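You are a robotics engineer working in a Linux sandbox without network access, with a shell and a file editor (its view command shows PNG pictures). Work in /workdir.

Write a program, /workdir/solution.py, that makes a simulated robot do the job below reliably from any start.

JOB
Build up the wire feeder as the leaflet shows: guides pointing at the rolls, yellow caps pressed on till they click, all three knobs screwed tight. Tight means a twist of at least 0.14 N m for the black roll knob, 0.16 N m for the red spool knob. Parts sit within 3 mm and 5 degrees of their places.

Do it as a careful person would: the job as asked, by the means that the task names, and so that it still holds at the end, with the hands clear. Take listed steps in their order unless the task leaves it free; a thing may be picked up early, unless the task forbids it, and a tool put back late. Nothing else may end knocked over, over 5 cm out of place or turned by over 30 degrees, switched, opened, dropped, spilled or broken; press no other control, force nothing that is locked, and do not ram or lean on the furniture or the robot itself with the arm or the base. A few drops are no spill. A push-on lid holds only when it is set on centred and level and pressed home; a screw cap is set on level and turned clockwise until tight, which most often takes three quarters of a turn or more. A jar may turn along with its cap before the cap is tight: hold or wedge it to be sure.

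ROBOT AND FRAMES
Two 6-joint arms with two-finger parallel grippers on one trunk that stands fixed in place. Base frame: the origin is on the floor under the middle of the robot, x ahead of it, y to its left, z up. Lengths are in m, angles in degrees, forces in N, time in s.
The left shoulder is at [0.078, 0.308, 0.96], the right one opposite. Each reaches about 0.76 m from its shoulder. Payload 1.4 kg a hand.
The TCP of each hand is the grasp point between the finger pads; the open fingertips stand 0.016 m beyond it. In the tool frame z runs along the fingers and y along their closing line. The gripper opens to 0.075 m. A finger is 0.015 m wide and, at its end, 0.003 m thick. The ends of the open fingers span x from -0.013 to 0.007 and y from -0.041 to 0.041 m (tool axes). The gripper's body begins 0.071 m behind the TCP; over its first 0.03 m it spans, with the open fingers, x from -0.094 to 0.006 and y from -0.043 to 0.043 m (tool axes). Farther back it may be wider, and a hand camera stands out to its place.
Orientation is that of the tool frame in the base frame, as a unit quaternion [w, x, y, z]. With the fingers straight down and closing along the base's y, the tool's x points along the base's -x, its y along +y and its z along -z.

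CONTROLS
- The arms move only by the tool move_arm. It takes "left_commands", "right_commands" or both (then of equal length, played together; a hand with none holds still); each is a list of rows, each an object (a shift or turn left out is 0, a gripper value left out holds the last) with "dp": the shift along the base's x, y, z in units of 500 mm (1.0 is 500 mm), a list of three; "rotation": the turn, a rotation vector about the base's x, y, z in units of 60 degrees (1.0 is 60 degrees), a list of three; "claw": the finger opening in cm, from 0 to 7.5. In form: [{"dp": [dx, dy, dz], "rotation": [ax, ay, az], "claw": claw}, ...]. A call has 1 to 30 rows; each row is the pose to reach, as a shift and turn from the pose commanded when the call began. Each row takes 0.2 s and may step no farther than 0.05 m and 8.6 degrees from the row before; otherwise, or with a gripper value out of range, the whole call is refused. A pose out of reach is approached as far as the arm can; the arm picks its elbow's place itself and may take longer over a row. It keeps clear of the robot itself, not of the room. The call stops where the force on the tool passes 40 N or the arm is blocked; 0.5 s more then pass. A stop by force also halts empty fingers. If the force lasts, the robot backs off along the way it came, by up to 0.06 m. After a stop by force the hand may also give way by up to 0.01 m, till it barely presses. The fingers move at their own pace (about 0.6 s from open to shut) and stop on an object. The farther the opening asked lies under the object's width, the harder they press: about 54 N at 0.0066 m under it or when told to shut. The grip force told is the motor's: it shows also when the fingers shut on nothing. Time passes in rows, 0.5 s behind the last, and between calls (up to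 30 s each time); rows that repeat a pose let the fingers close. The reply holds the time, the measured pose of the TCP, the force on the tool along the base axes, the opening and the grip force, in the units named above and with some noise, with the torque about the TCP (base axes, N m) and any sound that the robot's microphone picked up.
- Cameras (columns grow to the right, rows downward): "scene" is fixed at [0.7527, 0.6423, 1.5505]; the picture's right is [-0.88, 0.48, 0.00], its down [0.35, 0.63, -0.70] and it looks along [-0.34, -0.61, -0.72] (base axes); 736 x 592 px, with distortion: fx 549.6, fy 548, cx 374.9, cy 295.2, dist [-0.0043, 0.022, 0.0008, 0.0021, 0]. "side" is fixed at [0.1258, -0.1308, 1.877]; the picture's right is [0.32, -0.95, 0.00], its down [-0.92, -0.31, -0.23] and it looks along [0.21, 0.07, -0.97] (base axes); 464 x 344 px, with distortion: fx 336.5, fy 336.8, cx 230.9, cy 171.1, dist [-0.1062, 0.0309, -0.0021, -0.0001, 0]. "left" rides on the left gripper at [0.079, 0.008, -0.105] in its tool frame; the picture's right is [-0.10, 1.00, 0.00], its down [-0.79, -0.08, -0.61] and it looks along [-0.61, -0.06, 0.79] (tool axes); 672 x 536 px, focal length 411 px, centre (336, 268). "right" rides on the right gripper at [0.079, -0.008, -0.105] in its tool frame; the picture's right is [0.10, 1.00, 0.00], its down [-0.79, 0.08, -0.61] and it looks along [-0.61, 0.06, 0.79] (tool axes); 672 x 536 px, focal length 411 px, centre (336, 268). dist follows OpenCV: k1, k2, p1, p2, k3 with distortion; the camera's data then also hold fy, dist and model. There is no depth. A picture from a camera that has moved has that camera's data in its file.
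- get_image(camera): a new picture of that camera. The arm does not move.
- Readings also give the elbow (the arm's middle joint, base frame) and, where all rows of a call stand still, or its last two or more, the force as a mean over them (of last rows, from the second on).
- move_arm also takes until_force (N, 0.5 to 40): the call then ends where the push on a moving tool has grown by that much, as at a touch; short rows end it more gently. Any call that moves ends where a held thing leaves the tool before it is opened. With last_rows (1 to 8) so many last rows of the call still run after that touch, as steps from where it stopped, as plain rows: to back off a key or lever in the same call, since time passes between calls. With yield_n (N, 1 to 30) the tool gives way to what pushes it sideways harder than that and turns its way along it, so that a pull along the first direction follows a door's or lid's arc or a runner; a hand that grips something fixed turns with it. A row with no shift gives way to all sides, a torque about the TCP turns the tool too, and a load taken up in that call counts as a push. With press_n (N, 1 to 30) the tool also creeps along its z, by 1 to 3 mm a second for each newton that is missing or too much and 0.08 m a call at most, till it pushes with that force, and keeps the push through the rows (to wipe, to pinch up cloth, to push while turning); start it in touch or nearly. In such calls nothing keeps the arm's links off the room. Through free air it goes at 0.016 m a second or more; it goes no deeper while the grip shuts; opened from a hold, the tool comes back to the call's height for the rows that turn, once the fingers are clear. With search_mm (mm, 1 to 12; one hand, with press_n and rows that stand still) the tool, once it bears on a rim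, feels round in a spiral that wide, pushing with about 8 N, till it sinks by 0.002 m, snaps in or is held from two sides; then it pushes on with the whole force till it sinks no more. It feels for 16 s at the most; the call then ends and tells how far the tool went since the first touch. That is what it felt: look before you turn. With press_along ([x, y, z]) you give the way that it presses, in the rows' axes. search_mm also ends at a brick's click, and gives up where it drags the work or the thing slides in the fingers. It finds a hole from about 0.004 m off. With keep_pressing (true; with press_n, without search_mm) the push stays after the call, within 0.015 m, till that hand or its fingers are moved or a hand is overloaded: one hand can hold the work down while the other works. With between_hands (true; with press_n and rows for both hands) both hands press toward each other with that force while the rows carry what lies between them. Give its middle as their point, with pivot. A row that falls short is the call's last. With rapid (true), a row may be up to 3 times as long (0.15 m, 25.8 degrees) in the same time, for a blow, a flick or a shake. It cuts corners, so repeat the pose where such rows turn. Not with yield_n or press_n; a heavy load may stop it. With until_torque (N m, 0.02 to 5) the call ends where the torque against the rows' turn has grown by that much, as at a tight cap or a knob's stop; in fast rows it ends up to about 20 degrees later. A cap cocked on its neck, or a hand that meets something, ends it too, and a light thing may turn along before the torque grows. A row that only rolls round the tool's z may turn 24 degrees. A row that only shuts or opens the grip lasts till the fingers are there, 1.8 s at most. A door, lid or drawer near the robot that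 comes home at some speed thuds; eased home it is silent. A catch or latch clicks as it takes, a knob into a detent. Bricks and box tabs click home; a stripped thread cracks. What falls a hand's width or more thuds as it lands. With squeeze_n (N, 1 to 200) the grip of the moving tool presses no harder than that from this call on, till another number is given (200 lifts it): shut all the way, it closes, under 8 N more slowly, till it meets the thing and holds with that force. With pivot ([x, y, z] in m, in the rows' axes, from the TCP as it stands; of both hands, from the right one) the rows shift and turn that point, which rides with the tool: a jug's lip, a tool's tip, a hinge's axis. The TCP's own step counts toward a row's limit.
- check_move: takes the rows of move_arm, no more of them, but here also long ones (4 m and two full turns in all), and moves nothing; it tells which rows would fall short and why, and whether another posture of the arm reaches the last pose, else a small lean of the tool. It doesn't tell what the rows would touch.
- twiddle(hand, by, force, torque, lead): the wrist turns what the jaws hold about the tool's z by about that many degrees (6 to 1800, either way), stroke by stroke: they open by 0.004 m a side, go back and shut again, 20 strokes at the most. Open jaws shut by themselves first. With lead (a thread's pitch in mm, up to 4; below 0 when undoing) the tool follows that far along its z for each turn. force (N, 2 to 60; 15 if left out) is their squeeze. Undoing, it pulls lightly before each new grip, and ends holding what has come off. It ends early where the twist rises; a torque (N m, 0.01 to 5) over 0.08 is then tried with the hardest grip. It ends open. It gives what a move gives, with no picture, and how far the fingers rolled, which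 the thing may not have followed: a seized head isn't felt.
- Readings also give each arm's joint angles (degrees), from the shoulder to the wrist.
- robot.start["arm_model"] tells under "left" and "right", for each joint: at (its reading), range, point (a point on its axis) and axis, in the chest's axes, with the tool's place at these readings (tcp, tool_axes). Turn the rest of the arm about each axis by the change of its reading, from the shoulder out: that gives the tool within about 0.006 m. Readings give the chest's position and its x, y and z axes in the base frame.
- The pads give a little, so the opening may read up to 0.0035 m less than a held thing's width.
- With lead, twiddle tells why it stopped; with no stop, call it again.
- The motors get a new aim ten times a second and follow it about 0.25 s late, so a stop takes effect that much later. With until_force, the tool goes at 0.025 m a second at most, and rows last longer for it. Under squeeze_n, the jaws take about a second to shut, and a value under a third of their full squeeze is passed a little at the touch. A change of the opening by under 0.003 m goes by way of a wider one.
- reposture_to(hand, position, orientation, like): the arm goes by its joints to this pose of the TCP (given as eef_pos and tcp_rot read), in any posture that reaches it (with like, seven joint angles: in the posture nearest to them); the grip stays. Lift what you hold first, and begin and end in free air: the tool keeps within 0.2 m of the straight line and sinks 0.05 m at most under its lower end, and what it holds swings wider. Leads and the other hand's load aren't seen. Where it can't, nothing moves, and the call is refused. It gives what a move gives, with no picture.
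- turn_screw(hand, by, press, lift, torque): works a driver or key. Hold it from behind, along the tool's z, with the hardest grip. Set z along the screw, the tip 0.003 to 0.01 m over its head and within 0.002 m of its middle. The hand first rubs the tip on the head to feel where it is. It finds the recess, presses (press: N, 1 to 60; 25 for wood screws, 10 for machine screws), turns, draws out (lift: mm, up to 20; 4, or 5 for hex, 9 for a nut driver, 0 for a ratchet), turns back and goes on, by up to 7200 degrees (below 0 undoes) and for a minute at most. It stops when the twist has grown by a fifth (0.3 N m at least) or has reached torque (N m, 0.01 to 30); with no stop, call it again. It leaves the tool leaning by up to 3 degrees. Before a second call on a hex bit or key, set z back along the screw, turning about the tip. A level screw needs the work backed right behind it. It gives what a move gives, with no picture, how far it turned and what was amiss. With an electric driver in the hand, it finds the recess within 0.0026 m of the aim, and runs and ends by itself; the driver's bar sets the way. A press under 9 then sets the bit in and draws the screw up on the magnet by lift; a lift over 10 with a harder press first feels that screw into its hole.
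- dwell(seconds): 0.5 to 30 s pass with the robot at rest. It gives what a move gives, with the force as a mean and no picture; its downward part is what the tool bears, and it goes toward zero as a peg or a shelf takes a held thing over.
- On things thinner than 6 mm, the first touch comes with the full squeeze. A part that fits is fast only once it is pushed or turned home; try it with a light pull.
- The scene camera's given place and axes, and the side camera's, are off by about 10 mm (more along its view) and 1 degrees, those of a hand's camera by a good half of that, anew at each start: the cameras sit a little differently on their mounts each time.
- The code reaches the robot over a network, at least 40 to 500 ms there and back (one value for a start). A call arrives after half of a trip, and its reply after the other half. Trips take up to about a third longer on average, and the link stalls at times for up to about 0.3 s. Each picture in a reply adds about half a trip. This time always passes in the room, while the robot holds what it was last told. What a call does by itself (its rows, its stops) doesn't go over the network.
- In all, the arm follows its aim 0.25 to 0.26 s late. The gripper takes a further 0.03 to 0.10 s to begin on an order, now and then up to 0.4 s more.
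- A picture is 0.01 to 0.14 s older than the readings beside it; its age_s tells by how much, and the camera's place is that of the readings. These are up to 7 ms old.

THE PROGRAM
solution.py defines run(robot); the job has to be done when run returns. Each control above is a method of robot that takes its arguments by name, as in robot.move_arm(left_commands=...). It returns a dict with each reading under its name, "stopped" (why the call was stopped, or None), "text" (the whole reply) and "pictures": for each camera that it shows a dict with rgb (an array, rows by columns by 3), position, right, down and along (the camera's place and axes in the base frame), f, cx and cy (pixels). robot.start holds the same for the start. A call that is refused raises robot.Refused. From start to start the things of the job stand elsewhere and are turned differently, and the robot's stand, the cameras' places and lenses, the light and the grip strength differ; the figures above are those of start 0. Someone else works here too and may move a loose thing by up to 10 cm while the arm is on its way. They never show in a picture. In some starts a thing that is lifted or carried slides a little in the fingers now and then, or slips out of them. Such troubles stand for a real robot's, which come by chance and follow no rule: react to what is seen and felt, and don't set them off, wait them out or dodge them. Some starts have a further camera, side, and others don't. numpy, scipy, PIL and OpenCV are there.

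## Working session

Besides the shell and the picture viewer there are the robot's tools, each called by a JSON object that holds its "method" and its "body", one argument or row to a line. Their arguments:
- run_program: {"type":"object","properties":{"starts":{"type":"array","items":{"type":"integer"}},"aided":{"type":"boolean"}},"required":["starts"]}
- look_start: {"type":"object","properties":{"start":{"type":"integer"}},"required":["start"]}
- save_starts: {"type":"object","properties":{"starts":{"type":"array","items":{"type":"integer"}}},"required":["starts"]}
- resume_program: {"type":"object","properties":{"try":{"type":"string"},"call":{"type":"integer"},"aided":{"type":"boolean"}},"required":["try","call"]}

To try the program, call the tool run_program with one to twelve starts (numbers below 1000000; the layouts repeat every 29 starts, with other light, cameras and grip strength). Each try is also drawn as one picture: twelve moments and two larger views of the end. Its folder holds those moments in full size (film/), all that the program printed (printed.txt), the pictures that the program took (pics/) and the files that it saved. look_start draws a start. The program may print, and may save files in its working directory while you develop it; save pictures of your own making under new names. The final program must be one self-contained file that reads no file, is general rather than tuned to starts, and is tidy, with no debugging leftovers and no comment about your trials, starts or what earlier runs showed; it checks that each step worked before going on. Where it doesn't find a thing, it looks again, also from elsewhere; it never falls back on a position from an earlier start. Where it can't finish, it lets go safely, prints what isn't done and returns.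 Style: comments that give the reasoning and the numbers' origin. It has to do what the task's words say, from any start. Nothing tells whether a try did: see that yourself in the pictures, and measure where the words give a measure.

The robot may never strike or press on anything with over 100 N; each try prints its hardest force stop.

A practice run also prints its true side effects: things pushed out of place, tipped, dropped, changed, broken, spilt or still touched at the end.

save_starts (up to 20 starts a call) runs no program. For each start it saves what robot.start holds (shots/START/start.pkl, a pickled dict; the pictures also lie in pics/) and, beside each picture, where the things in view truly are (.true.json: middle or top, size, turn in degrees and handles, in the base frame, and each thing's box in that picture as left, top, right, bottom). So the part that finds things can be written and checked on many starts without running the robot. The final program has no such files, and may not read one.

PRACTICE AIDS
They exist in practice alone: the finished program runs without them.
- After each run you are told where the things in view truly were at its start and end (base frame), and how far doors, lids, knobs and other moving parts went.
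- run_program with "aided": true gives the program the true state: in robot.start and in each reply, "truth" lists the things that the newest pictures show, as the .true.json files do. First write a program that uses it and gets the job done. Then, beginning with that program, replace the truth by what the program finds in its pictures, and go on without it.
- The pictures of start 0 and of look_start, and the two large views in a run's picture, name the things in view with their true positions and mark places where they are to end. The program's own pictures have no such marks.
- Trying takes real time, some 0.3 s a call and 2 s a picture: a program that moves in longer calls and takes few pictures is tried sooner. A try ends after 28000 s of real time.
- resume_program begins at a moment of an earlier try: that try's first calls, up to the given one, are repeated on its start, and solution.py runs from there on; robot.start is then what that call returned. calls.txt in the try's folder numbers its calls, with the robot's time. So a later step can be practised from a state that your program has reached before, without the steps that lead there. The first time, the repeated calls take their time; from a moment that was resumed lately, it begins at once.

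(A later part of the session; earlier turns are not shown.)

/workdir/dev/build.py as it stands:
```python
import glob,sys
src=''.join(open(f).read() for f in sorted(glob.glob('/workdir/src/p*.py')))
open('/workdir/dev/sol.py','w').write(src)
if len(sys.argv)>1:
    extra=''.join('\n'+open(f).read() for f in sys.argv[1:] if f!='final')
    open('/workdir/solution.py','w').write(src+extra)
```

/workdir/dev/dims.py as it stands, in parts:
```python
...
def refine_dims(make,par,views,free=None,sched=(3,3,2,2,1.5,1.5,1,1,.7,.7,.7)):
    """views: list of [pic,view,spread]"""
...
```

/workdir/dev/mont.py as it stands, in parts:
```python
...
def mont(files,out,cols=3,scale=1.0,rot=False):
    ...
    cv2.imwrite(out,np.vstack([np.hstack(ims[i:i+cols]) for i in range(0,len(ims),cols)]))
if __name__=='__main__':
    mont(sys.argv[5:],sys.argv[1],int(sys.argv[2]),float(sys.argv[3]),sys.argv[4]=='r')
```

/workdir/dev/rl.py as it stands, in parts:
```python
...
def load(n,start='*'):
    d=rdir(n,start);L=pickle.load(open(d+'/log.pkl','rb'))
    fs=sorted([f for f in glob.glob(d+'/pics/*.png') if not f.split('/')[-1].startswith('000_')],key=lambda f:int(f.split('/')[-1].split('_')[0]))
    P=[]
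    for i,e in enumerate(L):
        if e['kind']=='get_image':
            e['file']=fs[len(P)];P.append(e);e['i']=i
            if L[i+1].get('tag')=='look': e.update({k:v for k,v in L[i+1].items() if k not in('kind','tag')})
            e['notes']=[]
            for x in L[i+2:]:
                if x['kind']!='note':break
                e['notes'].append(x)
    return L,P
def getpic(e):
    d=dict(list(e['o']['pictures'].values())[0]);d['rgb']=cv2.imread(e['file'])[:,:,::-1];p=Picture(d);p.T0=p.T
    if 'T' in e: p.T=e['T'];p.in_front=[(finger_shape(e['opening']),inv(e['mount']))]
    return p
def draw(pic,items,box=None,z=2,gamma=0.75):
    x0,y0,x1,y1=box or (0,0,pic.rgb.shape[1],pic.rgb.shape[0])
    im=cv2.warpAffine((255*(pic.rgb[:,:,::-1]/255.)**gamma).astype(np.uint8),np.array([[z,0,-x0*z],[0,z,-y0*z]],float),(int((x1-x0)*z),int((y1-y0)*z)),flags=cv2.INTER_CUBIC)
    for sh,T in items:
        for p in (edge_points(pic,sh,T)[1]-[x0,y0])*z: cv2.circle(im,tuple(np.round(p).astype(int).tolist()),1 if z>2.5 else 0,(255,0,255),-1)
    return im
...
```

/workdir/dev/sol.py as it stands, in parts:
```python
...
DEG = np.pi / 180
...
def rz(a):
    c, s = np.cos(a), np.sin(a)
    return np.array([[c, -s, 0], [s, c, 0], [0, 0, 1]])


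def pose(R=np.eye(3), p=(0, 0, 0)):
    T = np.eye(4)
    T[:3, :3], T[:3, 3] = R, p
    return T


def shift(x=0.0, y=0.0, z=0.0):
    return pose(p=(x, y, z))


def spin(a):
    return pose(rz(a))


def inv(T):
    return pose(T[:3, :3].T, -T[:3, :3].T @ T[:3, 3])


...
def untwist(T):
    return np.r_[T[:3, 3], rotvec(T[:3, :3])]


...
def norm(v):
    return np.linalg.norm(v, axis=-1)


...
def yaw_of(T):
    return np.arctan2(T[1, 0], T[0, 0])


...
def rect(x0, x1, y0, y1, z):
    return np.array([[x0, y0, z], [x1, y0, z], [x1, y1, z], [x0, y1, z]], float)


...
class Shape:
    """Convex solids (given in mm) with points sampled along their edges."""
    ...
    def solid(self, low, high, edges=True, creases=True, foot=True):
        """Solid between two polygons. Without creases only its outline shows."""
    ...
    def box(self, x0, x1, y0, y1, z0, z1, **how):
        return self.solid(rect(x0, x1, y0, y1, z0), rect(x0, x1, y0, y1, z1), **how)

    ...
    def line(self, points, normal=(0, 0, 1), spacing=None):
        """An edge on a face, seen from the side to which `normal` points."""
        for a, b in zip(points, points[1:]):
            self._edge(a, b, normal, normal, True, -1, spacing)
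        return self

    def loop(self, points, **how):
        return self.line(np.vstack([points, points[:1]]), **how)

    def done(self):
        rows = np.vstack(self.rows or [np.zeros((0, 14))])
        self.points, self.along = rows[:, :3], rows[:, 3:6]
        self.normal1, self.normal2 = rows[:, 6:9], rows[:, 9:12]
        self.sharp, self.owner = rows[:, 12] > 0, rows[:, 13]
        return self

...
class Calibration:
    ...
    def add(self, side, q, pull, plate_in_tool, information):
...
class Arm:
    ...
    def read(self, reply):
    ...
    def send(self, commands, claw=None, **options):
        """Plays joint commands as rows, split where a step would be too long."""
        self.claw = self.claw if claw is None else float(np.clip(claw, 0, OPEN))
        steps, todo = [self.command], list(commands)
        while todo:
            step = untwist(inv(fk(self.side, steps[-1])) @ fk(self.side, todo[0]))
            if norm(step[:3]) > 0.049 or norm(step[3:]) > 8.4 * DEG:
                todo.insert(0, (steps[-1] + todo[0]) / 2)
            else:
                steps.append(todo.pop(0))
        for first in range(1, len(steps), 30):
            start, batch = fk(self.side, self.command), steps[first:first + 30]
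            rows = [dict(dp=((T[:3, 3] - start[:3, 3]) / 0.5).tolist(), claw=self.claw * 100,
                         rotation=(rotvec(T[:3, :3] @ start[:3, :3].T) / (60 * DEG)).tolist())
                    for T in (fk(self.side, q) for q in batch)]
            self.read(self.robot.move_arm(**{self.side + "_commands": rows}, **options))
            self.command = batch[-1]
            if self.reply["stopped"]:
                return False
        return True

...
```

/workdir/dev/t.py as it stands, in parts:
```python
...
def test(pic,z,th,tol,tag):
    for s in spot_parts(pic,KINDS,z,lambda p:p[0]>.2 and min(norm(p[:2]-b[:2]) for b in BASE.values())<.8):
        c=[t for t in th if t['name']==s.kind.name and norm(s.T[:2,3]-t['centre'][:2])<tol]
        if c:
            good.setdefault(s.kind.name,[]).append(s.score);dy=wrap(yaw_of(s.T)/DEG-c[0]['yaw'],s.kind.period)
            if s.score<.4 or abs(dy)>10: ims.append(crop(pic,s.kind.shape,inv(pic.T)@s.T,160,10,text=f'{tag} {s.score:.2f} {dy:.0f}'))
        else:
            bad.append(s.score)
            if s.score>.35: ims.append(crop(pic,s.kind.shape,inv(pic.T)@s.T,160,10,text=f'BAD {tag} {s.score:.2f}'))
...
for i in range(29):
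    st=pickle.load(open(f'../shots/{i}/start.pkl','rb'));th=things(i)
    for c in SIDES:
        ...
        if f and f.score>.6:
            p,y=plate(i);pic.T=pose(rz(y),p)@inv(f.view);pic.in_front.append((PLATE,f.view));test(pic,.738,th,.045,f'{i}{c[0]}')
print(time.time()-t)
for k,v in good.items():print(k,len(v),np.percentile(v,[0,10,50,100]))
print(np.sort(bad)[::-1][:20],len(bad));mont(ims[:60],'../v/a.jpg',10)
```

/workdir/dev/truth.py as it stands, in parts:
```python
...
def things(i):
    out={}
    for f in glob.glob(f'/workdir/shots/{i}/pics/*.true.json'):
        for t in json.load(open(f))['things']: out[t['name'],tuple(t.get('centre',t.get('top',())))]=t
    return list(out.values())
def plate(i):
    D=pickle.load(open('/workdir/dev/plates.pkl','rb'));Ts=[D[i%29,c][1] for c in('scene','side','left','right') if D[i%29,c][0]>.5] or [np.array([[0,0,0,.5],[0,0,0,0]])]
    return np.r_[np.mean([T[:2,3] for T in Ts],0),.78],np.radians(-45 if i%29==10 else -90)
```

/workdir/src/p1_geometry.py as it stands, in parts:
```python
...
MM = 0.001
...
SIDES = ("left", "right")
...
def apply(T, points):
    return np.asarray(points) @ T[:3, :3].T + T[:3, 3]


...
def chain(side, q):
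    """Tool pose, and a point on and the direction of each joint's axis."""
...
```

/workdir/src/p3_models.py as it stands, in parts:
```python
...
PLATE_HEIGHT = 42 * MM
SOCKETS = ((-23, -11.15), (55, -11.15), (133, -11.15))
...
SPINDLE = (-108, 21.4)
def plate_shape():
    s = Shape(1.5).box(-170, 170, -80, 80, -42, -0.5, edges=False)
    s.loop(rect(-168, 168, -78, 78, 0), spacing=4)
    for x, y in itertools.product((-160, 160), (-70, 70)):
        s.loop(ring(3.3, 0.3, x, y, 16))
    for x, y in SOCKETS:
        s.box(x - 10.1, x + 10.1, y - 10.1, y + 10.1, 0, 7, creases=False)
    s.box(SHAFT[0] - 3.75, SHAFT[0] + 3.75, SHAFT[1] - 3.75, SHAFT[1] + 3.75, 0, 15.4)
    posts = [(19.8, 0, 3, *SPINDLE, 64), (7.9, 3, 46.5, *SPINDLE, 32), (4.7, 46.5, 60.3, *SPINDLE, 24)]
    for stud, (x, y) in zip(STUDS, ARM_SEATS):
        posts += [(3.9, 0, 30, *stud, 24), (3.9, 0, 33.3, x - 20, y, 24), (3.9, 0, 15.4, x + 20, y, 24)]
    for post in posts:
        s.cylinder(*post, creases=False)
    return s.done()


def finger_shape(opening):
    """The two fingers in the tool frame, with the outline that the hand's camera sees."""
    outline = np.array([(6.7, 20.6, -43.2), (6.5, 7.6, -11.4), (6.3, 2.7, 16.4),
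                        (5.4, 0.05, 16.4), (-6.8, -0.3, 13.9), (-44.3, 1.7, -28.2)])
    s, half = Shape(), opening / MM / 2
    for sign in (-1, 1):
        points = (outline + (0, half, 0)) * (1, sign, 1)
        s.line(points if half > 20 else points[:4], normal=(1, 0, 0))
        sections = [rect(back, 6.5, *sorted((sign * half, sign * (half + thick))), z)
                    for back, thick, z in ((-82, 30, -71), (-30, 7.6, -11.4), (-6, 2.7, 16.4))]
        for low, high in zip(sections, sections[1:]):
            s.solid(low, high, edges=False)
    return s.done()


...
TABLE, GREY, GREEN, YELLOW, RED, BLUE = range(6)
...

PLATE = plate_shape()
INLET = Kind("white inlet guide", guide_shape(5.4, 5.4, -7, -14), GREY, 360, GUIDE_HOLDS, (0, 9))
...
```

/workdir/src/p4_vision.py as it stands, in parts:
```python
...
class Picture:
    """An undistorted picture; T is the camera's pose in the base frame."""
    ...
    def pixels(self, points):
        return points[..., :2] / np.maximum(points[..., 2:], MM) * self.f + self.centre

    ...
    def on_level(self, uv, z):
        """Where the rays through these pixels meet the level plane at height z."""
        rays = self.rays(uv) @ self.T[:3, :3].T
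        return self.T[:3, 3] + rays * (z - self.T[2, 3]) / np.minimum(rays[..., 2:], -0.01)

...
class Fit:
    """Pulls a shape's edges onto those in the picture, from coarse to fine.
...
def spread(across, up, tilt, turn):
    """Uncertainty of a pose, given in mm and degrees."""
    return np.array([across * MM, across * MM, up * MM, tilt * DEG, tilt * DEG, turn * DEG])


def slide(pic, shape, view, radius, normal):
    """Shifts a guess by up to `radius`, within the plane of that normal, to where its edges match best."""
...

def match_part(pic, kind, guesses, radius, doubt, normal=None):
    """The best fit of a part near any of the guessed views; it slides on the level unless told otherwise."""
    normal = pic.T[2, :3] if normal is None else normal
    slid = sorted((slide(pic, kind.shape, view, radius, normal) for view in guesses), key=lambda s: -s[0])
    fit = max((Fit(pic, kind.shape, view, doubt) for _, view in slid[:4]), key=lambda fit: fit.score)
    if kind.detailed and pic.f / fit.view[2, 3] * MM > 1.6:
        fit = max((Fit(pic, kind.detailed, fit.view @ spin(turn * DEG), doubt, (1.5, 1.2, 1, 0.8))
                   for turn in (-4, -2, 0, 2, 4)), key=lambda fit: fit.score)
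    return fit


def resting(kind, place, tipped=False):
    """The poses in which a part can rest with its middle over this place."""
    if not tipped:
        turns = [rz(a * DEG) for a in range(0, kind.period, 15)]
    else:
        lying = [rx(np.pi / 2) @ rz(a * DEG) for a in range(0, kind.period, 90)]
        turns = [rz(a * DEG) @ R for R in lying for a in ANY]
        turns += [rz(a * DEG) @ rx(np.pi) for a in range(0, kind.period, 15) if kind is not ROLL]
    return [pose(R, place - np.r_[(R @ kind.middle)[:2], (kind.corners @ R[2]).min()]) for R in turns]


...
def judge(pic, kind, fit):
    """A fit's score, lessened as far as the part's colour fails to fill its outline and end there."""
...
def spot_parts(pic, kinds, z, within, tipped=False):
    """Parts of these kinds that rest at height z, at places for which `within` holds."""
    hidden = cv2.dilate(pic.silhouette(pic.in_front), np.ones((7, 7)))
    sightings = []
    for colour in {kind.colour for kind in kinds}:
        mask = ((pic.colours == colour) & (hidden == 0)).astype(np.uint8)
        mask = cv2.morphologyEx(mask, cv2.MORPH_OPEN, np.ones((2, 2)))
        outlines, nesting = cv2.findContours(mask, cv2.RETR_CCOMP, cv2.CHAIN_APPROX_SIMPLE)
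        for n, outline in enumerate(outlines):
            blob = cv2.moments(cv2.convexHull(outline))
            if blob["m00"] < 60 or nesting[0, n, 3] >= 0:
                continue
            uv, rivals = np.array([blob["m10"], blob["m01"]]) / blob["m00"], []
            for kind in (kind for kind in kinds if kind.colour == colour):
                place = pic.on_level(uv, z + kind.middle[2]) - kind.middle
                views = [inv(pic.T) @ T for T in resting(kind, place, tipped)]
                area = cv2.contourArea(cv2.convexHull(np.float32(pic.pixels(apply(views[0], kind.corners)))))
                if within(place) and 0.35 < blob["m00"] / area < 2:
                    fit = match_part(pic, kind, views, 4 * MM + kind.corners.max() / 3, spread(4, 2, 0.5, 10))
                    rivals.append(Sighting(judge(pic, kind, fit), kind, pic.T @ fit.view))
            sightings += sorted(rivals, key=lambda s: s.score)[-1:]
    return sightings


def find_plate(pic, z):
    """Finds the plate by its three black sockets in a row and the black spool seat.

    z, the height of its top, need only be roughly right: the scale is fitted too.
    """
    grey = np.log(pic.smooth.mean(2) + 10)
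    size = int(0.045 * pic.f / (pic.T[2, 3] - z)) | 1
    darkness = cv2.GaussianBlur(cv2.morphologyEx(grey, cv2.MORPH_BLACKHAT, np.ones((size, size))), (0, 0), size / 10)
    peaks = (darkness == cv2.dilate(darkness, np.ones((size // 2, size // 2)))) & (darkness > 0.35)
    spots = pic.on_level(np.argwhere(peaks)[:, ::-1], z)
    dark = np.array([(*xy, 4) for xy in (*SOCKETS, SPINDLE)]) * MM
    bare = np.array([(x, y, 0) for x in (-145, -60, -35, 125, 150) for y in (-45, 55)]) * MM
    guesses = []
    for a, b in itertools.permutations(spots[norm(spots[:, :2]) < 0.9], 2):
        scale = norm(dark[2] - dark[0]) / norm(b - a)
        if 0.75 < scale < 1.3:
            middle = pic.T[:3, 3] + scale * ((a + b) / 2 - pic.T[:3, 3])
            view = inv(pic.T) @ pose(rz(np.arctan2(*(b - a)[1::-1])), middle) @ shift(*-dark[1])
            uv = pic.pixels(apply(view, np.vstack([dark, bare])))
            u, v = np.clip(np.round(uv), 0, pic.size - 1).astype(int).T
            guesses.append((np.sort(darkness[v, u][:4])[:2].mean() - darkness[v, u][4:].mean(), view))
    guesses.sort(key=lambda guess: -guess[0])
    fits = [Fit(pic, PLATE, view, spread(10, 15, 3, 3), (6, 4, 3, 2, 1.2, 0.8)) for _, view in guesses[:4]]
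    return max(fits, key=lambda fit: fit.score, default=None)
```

View /workdir/v/a.jpg

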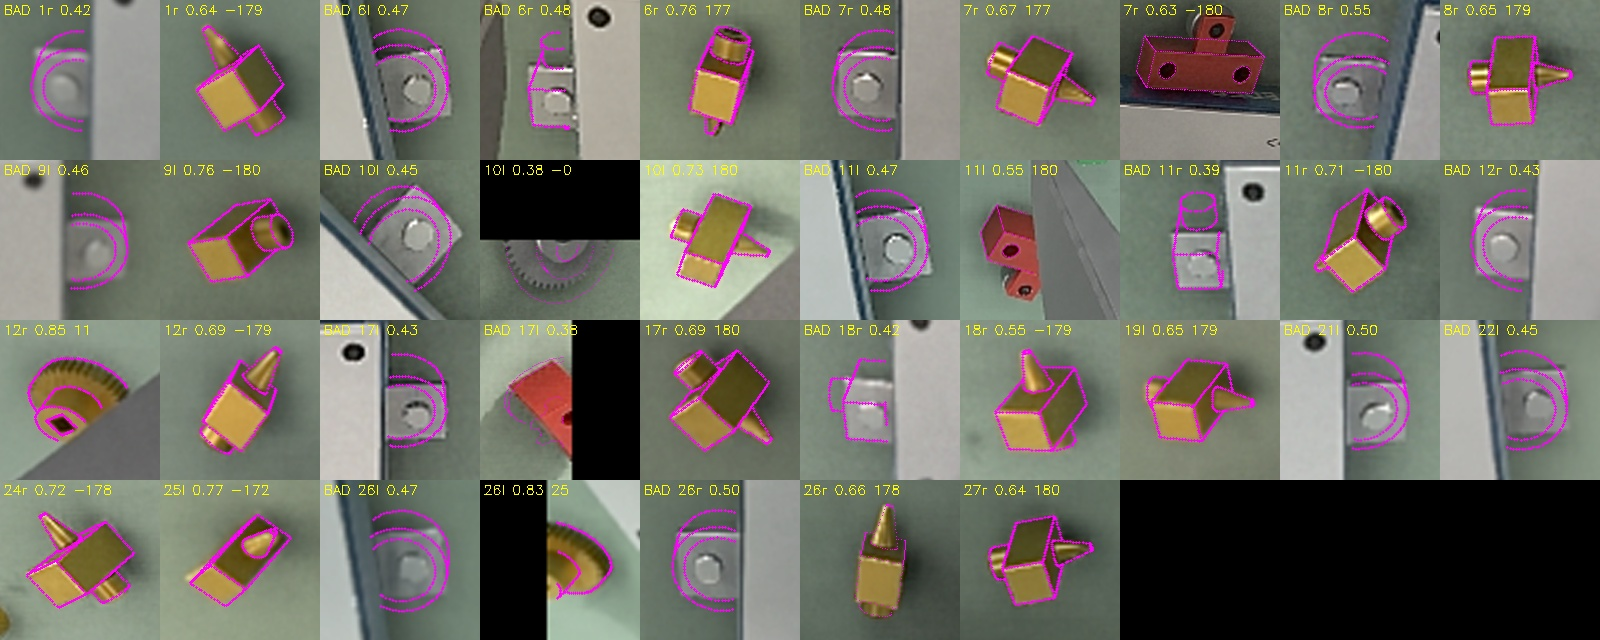

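```bash
cd /workdir/dev; cat > t2.py <<'E'
from rl import *; from truth import *; from mont import mont
import collections
S=collections.defaultdict(set)
for i in range(29):
    for t in things(i): S[t['name'],tuple(t['size'])].add(i)
for k,v in S.items():print(k,len(v))
for i in(7,11):print([(t['centre'],t['yaw'],t['tilt']) for t in things(i) if 'arm' in t['name']])
ims=[]
for i in range(29):
    st=pickle.load(open(f'../shots/{i}/start.pkl','rb'));best=[]
    for c in st['pictures']:
        pic=Picture(st['pictures'][c]);f=find_plate(pic,.782)
        if f:best.append((f.score,c,pic,f))
    s,c,pic,f=max(best,key=lambda x:x[0]);print(i,[(b[1],round(b[0],2)) for b in best if b[0]>.45],end=';')
    src=np.float32(pic.pixels(apply(f.view,rect(-200,200,-100,100,0)*MM)));im=cv2.warpPerspective(pic.rgb[:,:,::-1],cv2.getPerspectiveTransform(src,np.float32([[0,160],[320,160],[320,0],[0,0]])),(320,160));cv2.putText(im,f'{i} {s:.2f}',(3,14),0,.5,(0,255,255));ims.append(im)
mont(ims,'../v/a.jpg',5)
E
python t2.py | sed 's/np.float64//g'
```

```text
('white inlet guide', (0.034, 0.014, 0.032)) 29
('green middle guide', (0.038, 0.014, 0.032)) 29
('brass outlet guide', (0.034, 0.014, 0.032)) 29
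('brass pinion', (0.036, 0.036, 0.02)) 29
('grey drive gear', (0.044, 0.044, 0.02)) 29
('steel feed roll', (0.03, 0.03, 0.012)) 29
('red pressure arm', (0.058, 0.043, 0.025)) 29
('blue wire spool', (0.1, 0.1, 0.045)) 29
('black roll knob', (0.026, 0.026, 0.022)) 29
('yellow pivot cap', (0.016, 0.016, 0.017)) 29
('red spool knob', (0.036, 0.036, 0.02)) 29
[([0.553, 0.076, 0.752], 15.0, 0), ([0.346, -0.103, 0.752], -89.0, 0)]
[([0.554, 0.304, 0.752], 61.0, 0), ([0.345, -0.236, 0.752], 48.0, 0)]
0 [('scene', (0.83))];1 [('scene', (0.82)), ('right', (0.74))];2 [('scene', (0.84))];3 [];4 [('scene', (0.84)), ('side', (0.78))];5 [('scene', (0.85))];6 [('scene', (0.84)), ('right', (0.75)), ('left', (0.87))];7 [('scene', (0.84)), ('right', (0.83))];8 [('scene', (0.82)), ('right', (0.73))];9 [('left', (0.71))];10 [('scene', (0.88)), ('left', (0.82))];11 [('scene', (0.81)), ('right', (0.8)), ('left', (0.87))];12 [('scene', (0.85)), ('right', (0.81))];13 [('scene', (0.83))];14 [('scene', (0.79))];15 [('scene', (0.84))];16 [('scene', (0.77))];17 [('scene', (0.84)), ('right', (0.7)), ('left', (0.59))];18 [('scene', (0.83)), ('right', (0.74))];19 [('scene', (0.82)), ('left', (0.63))];20 [('scene', (0.83)), ('side', (0.73))];21 [('scene', (0.83)), ('left', (0.74))];22 [('scene', (0.84)), ('left', (0.85)), ('side', (0.8))];23 [('scene', (0.82)), ('side', (0.68))];24 [('scene', (0.88)), ('right', (0.71))];25 [('scene', (0.84)), ('left', (0.52)), ('side', (0.77))];26 [('scene', (0.84)), ('right', (0.84)), ('left', (0.85)), ('side', (0.74))];27 [('right', (0.67))];28 [('scene', (0.84))];
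```

View /workdir/v/a.jpg

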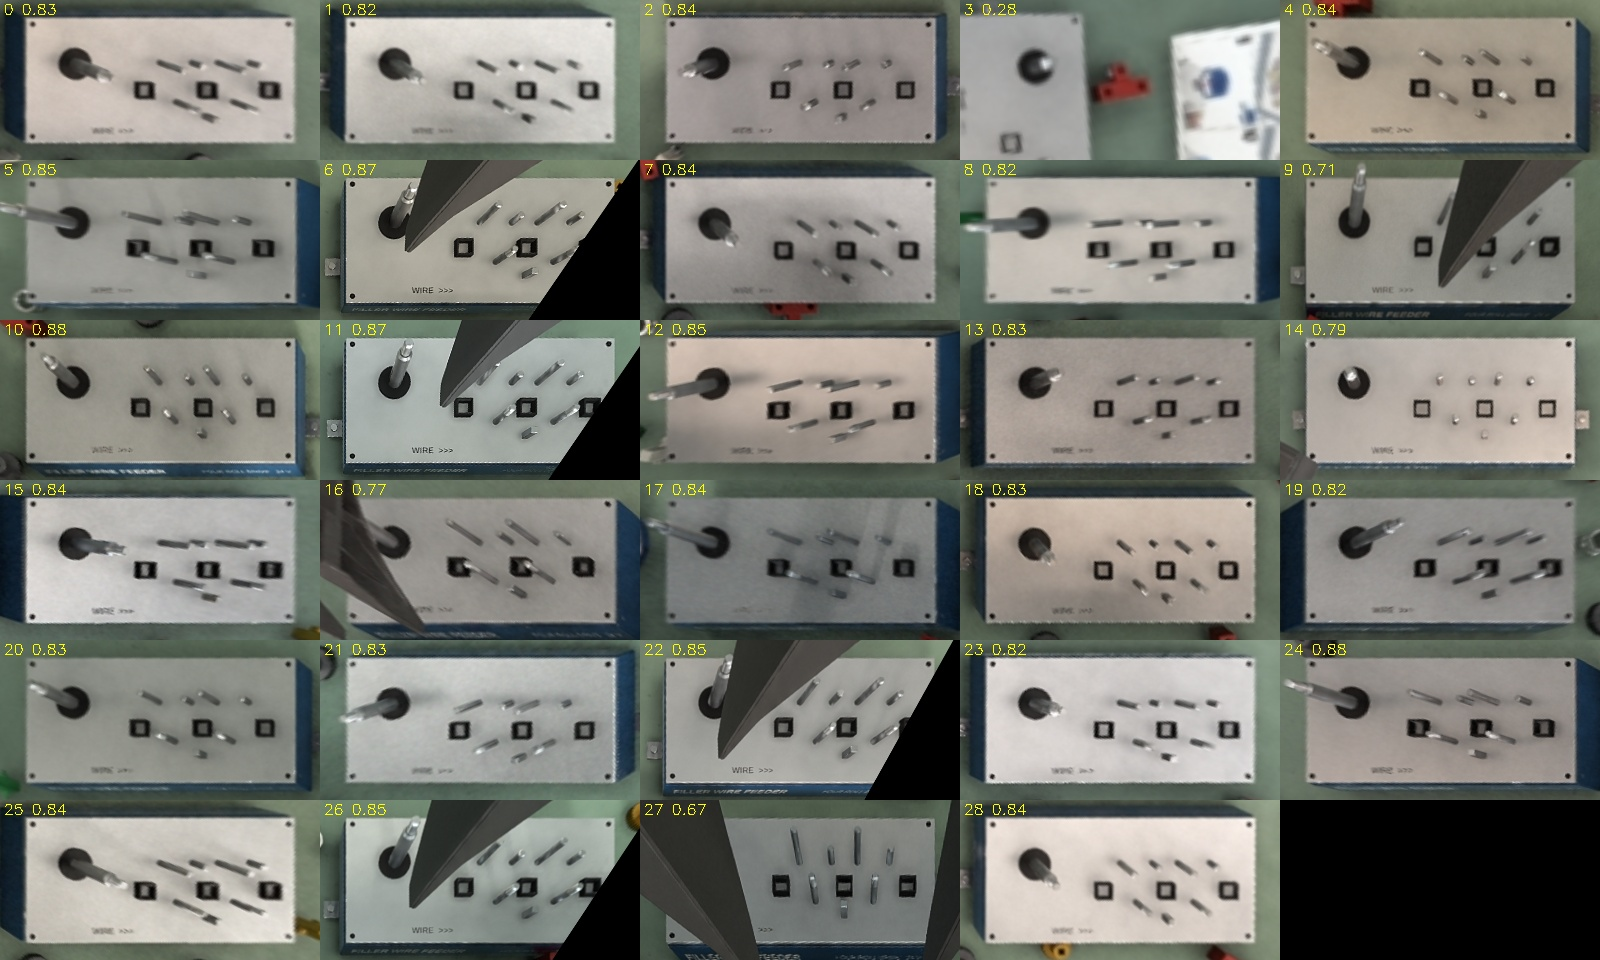

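```bash
cd /workdir/dev; python - <<'E'
s=open('../src/p4_vision.py').read()
a=s.index("def match_part");b=s.index("def resting")
s=s[:a]+'''def match_part(pic, kind, guesses, radius, doubt, on_table=False):
    """The best fit of a part within `radius` of any of the guessed views."""
    normal = pic.T[2, :3] if on_table else np.array([0, 0, 1])
    slid = sorted((slide(pic, kind.shape, view, radius, normal) for view in guesses), key=lambda s: -s[0])
    fits = []
    for _, view in slid:
        steps = [untwist(inv(fit.view) @ view) for fit in fits]
        if len(fits) < 5 and all(norm(s[:3]) > 2 * MM or norm(s[3:]) > doubt[3:].max() * 2 for s in steps):
            fits.append(Fit(pic, kind.shape, view, doubt))
    fit = max(fits, key=lambda fit: judge(pic, kind, fit) if on_table else fit.score)
    if kind.detailed and pic.f / fit.view[2, 3] * MM > 1.6:
        fit = max((Fit(pic, kind.detailed, fit.view @ spin(turn * DEG), doubt, (1.5, 1.2, 1, 0.8))
                   for turn in (-4, -2, 0, 2, 4)), key=lambda fit: fit.score)
    return fit


'''+s[b:]
s=s.replace("spread(4, 2, 0.5, 10))","spread(4, 2, 0.5, 10), True)")
a=s.index("def find_plate")
s=s[:a]+'''def find_plate(pic, z):
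    """Finds the plate by its three black sockets in a row and the black spool seat.

    z, the height of its top, need only be roughly right: the scale is fitted too.
    """
    log, grey = np.log(pic.smooth.mean(2) + 10), (pic.colours == GREY).astype(np.float32)
    size = int(0.045 * pic.f / (pic.T[2, 3] - z)) | 1
    darkness = cv2.GaussianBlur(cv2.morphologyEx(log, cv2.MORPH_BLACKHAT, np.ones((size, size))), (0, 0), size / 10)
    darkness *= cv2.blur(grey, (size, size)) ** 2
    peaks = (darkness == cv2.dilate(darkness, np.ones((size // 2, size // 2)))) & (darkness > 0.2)
    spots = pic.on_level(np.argwhere(peaks)[:, ::-1], z)
    dark = np.array([(*xy, 4) for xy in (*SOCKETS, SPINDLE)]) * MM
    bare = np.array([(x, y, 0) for x in (-145, -60, -35, 125, 150) for y in (-50, 55)]) * MM
    beside = np.array([(x, y, -42) for x in (-120, 0, 120) for y in (-115, 115)] + [(-215, 40, -42), (215, 40, -42)]) * MM
    evidence = ((dark, 2 * np.minimum(darkness, 0.5)), (bare, grey - 2 * darkness), (beside, pic.colours == TABLE))
    guesses = []
    for (a, b), (i, j) in itertools.product(itertools.permutations(spots[norm(spots[:, :2]) < 0.9], 2),
                                            ((0, 1), (0, 2), (1, 2))):
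        scale = norm(dark[j] - dark[i]) / norm(b - a)
        if 0.8 < scale < 1.25:
            socket = pic.T[:3, 3] + scale * (a - pic.T[:3, 3])
            view = inv(pic.T) @ pose(rz(np.arctan2(*(b - a)[1::-1])), socket) @ shift(*-dark[i])
            total = 0
            for points, image in evidence:
                u, v = np.clip(np.round(pic.pixels(apply(view, points))), 0, pic.size - 1).astype(int).T
                total += image[v, u].mean()
            guesses.append((total, view))
    guesses.sort(key=lambda guess: -guess[0])
    fits = [Fit(pic, PLATE, view, spread(15, 20, 3, 3), (8, 6, 4, 3, 2, 1.2, 0.8)) for _, view in guesses[:5]]
    return max(fits, key=lambda fit: fit.score, default=None)


def find_leaflet(pic, plate):
    """Fits the outline of the leaflet, which stands on the table somewhere behind the plate."""
    views = [inv(pic.T) @ plate @ shift(x, 0.17, -PLATE_HEIGHT) @ spin(turn * DEG)
             for x in (-0.1, 0, 0.1) for turn in range(-30, 31, 2)]
    slid = sorted((slide(pic, LEAFLET, view, 0.07, pic.T[2, :3]) for view in views), key=lambda s: -s[0])
    return max((Fit(pic, LEAFLET, view, spread(10, 1, 0.3, 2)) for _, view in slid[:8]),
               key=lambda fit: fit.score * np.sqrt(fit.count))
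'''
open('../src/p4_vision.py','w').write(s)
s=open('../src/p3_models.py').read()
s=s.replace("-42, -0.5, edges=False)\n","-42, -0.5, edges=False)\n    s.box(-193, 193, -12, 12, -42, -35, edges=False)       # the two lugs that bolt it down\n")
s=s.replace("def finger_shape",'''def leaflet_shape(lean=25 * DEG):
    """An A3 sheet that leans back on its stand; origin in the middle of its lower edge."""
    y, z = 297 * np.sin(lean), 297 * np.cos(lean)
    s = Shape(6).solid(rect(-210, 210, 0, y + 2, 0), rect(-210, 210, y, y + 2, z), edges=False)
    outline = np.array([(-210, 0, 0), (210, 0, 0), (210, y, z), (-210, y, z)])
    return s.loop(outline, normal=(0, -np.cos(lean), np.sin(lean))).done()


def finger_shape''').replace("PLATE = plate_shape()","PLATE, LEAFLET = plate_shape(), leaflet_shape()")
open('../src/p3_models.py','w').write(s)
E
python build.py; cat > t2.py <<'E'
from dims import *; from truth import *
import sol,time
def mk(p):
    l=p['l']*DEG;y,z=p['h']*np.sin(l),p['h']*np.cos(l);w=p['w'];return Shape(6).loop(np.array([(-w,0,p['z']),(w,0,p['z']),(w,y,z),(-w,y,z)]),normal=(0,-np.cos(l),np.sin(l))).done()
V=[];ims=[];t=time.time();PL={}
for i in range(29):
    st=pickle.load(open(f'../shots/{i}/start.pkl','rb'));o=[]
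    for c in st['pictures']:
        pic=Picture(st['pictures'][c]);f=find_plate(pic,.782)
        if f and f.score>.45:o.append(f'{c[:2]}{f.score:.2f}');PL[i,c]=pic.T@f.view
        if c=='scene' and f and f.score>.6:
            pic.T=shift(z=.782)@inv(f.view);pic.in_front=[(PLATE,f.view)];g=find_leaflet(pic,shift(z=.782));V.append([pic,g.view,spread(20,.3,.05,5)]);T=pic.T@g.view;o.append(f'L{g.score:.2f} {T[:2,3]*1e3} {yaw_of(T)/DEG:.0f}')
            ims.append(cv2.resize(draw(pic,[(LEAFLET,g.view)],z=1),(368,296),interpolation=cv2.INTER_AREA))
    print(i,*o)
print(time.time()-t);pickle.dump(PL,open('PL.pkl','wb'))
refine_dims(mk,dict(l=25,h=297,w=210,z=0),V,sched=(8,8,6,6,4,4,3,3,2,2,1,1))
E
python t2.py
```

```text
0 sc0.83 L0.66 [ 81.94 190.93] 13 ri0.73 si0.58
1 sc0.82 L0.54 [ 47.19 212.89] 10 ri0.74 le0.64 si0.71
2 sc0.84 L0.65 [ 76.32 163.38] -11 ri0.58 si0.64
3 sc0.55 ri0.89 si0.74
4 sc0.84 L0.83 [ 41.65 226.57] 9 ri0.76 si0.78
5 sc0.85 L0.66 [-126.47  152.65] 10 ri0.68 si0.51
6 sc0.85 L0.70 [ 27.77 210.12] -2 ri0.75 le0.87
7 sc0.84 L0.63 [ 53.7  206.16] 4 ri0.83 le0.72 si0.59
8 sc0.82 L0.63 [  2.99 198.01] -2 ri0.74 le0.63
9 sc0.80 L0.63 [-114.67  212.01] -3 ri0.91 le0.71
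10 sc0.88 L0.69 [ 36.8  238.46] -11 le0.82
11 sc0.82 L0.61 [ 27.69 219.76] -7 ri0.80 le0.87 si0.61
12 sc0.85 L0.60 [-22.85 228.53] 6 ri0.81 si0.69
13 sc0.83 L0.63 [-61.43 224.46] -5 ri0.67 si0.48
14 sc0.80 L0.74 [-56.21 243.71] -13 si0.75
15 sc0.84 L0.64 [ 30.03 204.53] -6 ri0.73 si0.76
16 sc0.77 L0.72 [ 99.96 193.01] -3 ri0.65 si0.55
17 sc0.84 L0.54 [-25.03 230.36] -1 ri0.70 le0.59 si0.81
18 sc0.83 L0.67 [-18.94 192.13] -0 ri0.74 le0.77
19 sc0.83 L0.69 [-11.04 235.87] -5 le0.62 si0.57
20 sc0.83 L0.78 [ 82.63 174.35] -1 si0.73
21 sc0.83 L0.55 [ 18.2  238.98] -16 ri0.66 le0.74
22 sc0.84 L0.67 [ 26.84 228.22] 12 ri0.69 le0.85 si0.81
23 sc0.83 L0.58 [130.19 215.59] -3 ri0.70 si0.68
24 sc0.88 L0.73 [ -5.92 245.4 ] 14 ri0.71
25 sc0.84 L0.68 [ 30.89 179.53] 6 le0.52 si0.79
26 sc0.84 L0.56 [-39.29 219.88] 10 ri0.84 le0.85 si0.74
27 sc0.81 L0.62 [-22.3  203.56] -14 ri0.67 si0.70
28 sc0.85 L0.61 [ 51.05 172.55] 10 si0.73
58.92086601257324Traceback (most recent call last):
  File "/workdir/dev/t2.py", line 16, in <module>
    refine_dims(mk,dict(l=25,h=297,w=210,z=0),V,sched=(8,8,6,6,4,4,3,3,2,2,1,1))
    ~~~~~~~~~~~^^^^^^^^^^^^^^^^^^^^^^^^^^^^^^^^^^^^^^^^^^^^^^^^^^^^^^^^^^^^^^^^^
  File "/workdir/dev/dims.py", line 14, in refine_dims
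    pic,T,sd=v[:3];i,uv,n=edge_points(pic,sh,T,v[3] if len(v)>3 else ());off,w=pic.edges_across(uv,n,int(2.5*sig+3));C=apply(T,sh.points[i])
                          ~~~~~~~~~~~^^^^^^^^^^^^^^^^^^^^^^^^^^^^^^^^^^^
TypeError: edge_points() takes 3 positional arguments but 4 were given
```

```bash
cd /workdir/dev; sed -i 's/,v\[3\] if len(v)>3 else ())/)/' dims.py; cat > t2.py <<'E'
from dims import *; from truth import *
import sol,time
def mk(p):
    l=p['l']*DEG;y,z=p['h']*np.sin(l),p['h']*np.cos(l);w=p['w'];return Shape(6).loop(np.array([(-w,0,p['z']),(w,0,p['z']),(w,y,z),(-w,y,z)]),normal=(0,-np.cos(l),np.sin(l))).done()
PL=pickle.load(open('PL.pkl','rb'));pics=[]
for i in range(29):
    pic=Picture(pickle.load(open(f'../shots/{i}/start.pkl','rb'))['pictures']['scene']);v=inv(pic.T)@PL[i,'scene'];pic.T=shift(z=.782)@inv(v);pic.in_front=[(PLATE,v)];pics.append(pic)
R=[]
for l in range(20,50,4):
    sol.LEAFLET=leaflet_shape(l*DEG);F=[find_leaflet(p,shift(z=.782)) for p in pics[::2]];R.append((np.mean([f.score for f in F]),l,F));print(R[-1][:2])
_,l,F=max(R);refine_dims(mk,dict(l=l,h=297,w=210,z=0),[[p,f.view,spread(20,5,.5,5)] for p,f in zip(pics[::2],F)],['l','h','w'],sched=(6,6,4,4,3,3,2,2,1,1))
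E
python t2.py
```

```text
(np.float64(0.5489760765105309), 20)
(np.float64(0.6330100429166146), 24)
(np.float64(0.8426554459679992), 28)
(np.float64(0.8985328477853286), 32)
(np.float64(0.656171935197979), 36)
(np.float64(0.5931531559332616), 40)
(np.float64(0.5519547570120561), 44)
(np.float64(0.5460889039071354), 48)
[0.96 0.98 1.   0.99 0.97 1.   0.99 1.   0.99 0.98 1.   0.99 1.   0.99 0.98] {'l': 30.86, 'h': 302.69, 'w': 212.03, 'z': 0.0}
```

```bash
cd /workdir/dev; sed -i 's/lean=25 \* DEG/lean=30.8 * DEG/; s/297 \* np/302.5 * np/g; s/-210, 210/-212, 212/g; s/(-210, /(-212, /g; s/(210, /(212, /g' ../src/p3_models.py; python build.py; cat > t2.py <<'E'
from dims import *; from truth import *
PL=pickle.load(open('PL.pkl','rb'));LF={}
for i in range(29):
    o=[];st=pickle.load(open(f'../shots/{i}/start.pkl','rb'));best=(0,)
    for c in st['pictures']:
        if (i,c) not in PL:continue
        pic=Picture(st['pictures'][c]);v=inv(pic.T)@PL[i,c];pic.T=shift(z=.782)@inv(v);pic.in_front=[(PLATE,v)]
        if c in SIDES:continue
        g=find_leaflet(pic,shift(z=.782));T=pic.T@g.view;o.append(f'{c[:2]} {g.score:.2f} {g.count} {(T[:2,3]*1e3).round()} {yaw_of(T)/DEG:.0f}')
        if g.score>best[0]:best=g.score,inv(v)@g.view
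    LF[i]=best[1];print(i,*o)
pickle.dump(LF,open('LF.pkl','wb'))
E
python t2.py; python t.py | tail -13
```

```text
0 sc 0.96 242 [ 47. 158.] 13 si 0.74 242 [ 43. 168.] 13
1 sc 0.98 224 [ 75. 218.] 10 si 0.99 242 [ 69. 221.] 10
2 sc 0.98 242 [ 71. 139.] -11 si 0.99 242 [ 74. 140.] -10
3 sc 0.90 242 [ 66. 197.] -1 si 0.99 242 [ 65. 196.] -1
4 sc 1.00 242 [ 43. 215.] 8 si 0.98 242 [ 46. 213.] 8
5 sc 0.98 242 [-127.  141.] 11 si 0.94 242 [-123.  139.] 9
6 sc 0.98 169 [ 39. 210.] -2
7 sc 0.95 226 [ 31. 176.] 4 si 0.79 242 [ 29. 190.] 5
8 sc 0.97 242 [-13. 199.] -2
9 sc 0.98 242 [-110.  212.] -3
10 sc 0.99 209 [ 34. 228.] -11
11 sc 0.99 242 [ 10. 222.] -7 si 0.87 242 [  7. 224.] -8
12 sc 0.99 242 [-23. 205.] 5 si 0.96 242 [-18. 205.] 5
13 sc 1.00 242 [-64. 203.] -5 si 0.95 242 [-71. 197.] -5
14 sc 1.00 242 [-62. 224.] -13 si 0.89 242 [-60. 221.] -14
15 sc 0.96 235 [ 34. 204.] -6 si 0.99 220 [ 26. 202.] -6
16 sc 0.99 242 [ 92. 182.] -3 si 0.98 242 [ 97. 180.] -3
17 sc 0.92 242 [-35. 230.] -0 si 0.98 154 [-30. 229.] -1
18 sc 0.98 242 [-31. 161.] -0
19 sc 0.99 242 [ -9. 224.] -5 si 0.81 242 [-14. 226.] -7
20 sc 1.00 242 [ 82. 164.] -1 si 0.99 242 [ 87. 162.] -0
21 sc 0.98 242 [ 54. 217.] -10
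22 sc 0.98 242 [ 28. 219.] 12 si 0.70 242 [ 40. 206.] 11
23 sc 0.98 242 [117. 193.] -2 si 0.73 242 [113. 203.] -1
24 sc 0.99 235 [ -7. 232.] 14
25 sc 0.94 242 [ 12. 151.] 6 si 0.98 242 [ 10. 154.] 6
26 sc 0.98 236 [-32. 221.] 10 si 0.87 211 [-36. 222.] 10
27 sc 0.98 242 [-34. 205.] -13 si 0.99 242 [-31. 207.] -14
28 sc 0.97 224 [121. 186.] 10 si 0.97 242 [117. 188.] 11
68.37868118286133
steel feed roll 42 [0.56 0.76 0.86 0.94]
white inlet guide 24 [0.65 0.67 0.77 0.85]
grey drive gear 48 [0.38 0.69 0.83 0.95]
green middle guide 20 [0.59 0.63 0.72 0.84]
yellow pivot cap 27 [0.5  0.82 0.89 0.94]
brass outlet guide 25 [0.56 0.61 0.68 0.8 ]
red pressure arm 39 [0.62 0.72 0.8  0.87]
red spool knob 15 [0.48 0.77 0.82 0.87]
black roll knob 23 [0.53 0.61 0.69 0.85]
brass pinion 20 [0.73 0.79 0.84 0.89]
blue wire spool 3 [0.84 0.84 0.84 0.88]
[0.93 0.9  0.86 0.85 0.78 0.73 0.46 0.38 0.37 0.34 0.28 0.27 0.27 0.26 0.24 0.23 0.22 0.22 0.21 0.21] 237
```

```bash
cd /workdir/dev; sed -i "s/-c\[0\]\['yaw'\],s.kind.period)/-c[0]['yaw']-180*(s.kind is OUTLET),s.kind.period)/; s/p,y=plate(i);/T=pickle.load(open('PL.pkl','rb'))[i,'scene'];p,y=plate(i) if i!=3 else (np.r_[T[:2,3],.78],-np.pi\/2);/" t.py; python t.py | tail -1
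```

```text
[0.73 0.46 0.38 0.37 0.34 0.28 0.27 0.27 0.26 0.24 0.23 0.22 0.22 0.21 0.21 0.2  0.2  0.2  0.19 0.19] 232
```

View /workdir/v/a.jpg

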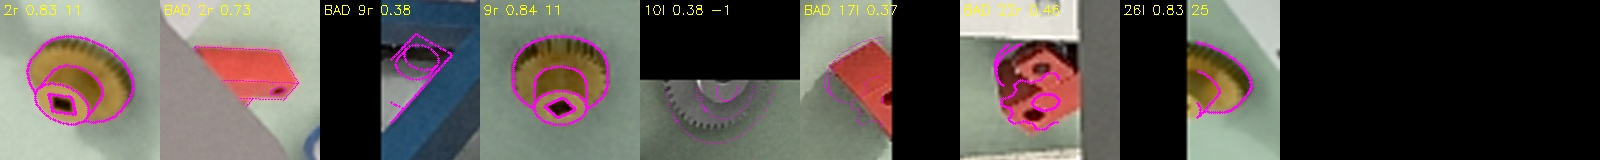

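```bash
cd /workdir/dev; cat > fr.py <<'E'
from rl import *; from mont import mont
import sys
def scat(sets,xl,yl,title):
    im=np.full((330,400,3),255,np.uint8);f=lambda x,y:(int((x-xl[0])/(xl[1]-xl[0])*400),int(330-(y-yl[0])/(yl[1]-yl[0])*330))
    for k in np.arange(-4,4,.5): cv2.line(im,f(xl[0],k),f(xl[1],k),(0,0,0) if k==0 else (220,220,220))
    for (x,y),c in zip(sets,itertools.cycle([(200,0,0),(0,0,220),(0,150,0),(0,0,0),(200,0,200),(0,180,220),(200,180,0),(120,120,120)])):
        for a,b in zip(x,y): cv2.circle(im,f(a,b),2,c,-1)
    cv2.putText(im,title,(4,14),0,.5,(0,0,0));return im
if __name__=='__main__':
  S=[]
  for d in sum([sorted(glob.glob(f'../runs/{int(n):03d}_*')) for n in sys.argv[1:]],[]):
    L=pickle.load(open(d+'/log.pkl','rb'));D=[];last={}
    for i,e in enumerate(L):
        if e.get('tag')=='sent':
            rows=L[i-1].get('kw',{}).get(e['side']+'_commands',[])
            if e['side'] in last and len(rows)>8 and e['tool'][2,3]>.78 and np.abs(e['q']-last[e['side']]).max()>3*DEG:
                T,pts,ax=chain(e['side'],e['q']);com=(pts[3]+T[:3,3]+pts[4])/3
                D.append(np.r_[(e['q']-last[e['side']])/DEG,(e['cmd']-e['q'])/DEG,[np.cross(ax[j],com-pts[j])[2]*-1 for j in(1,1,2,3,4)],0])
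            last[e['side']]=e['q']
    S.append(np.array(D))
  mont([scat([(D[np.abs(D[:,j])>1.5,12+j]+(j==5)*k*.01,D[np.abs(D[:,j])>1.5,6+j]) for k,D in enumerate(S)],(0,.6) if j<3 else(-.1,.1),(-3,3) if j in(1,2) else (-1.5,1.5),f'j{j+1}') for j in range(6)],'../v/a.jpg',3)
E
python fr.py 12 13 14
```

```text
(no output)
```

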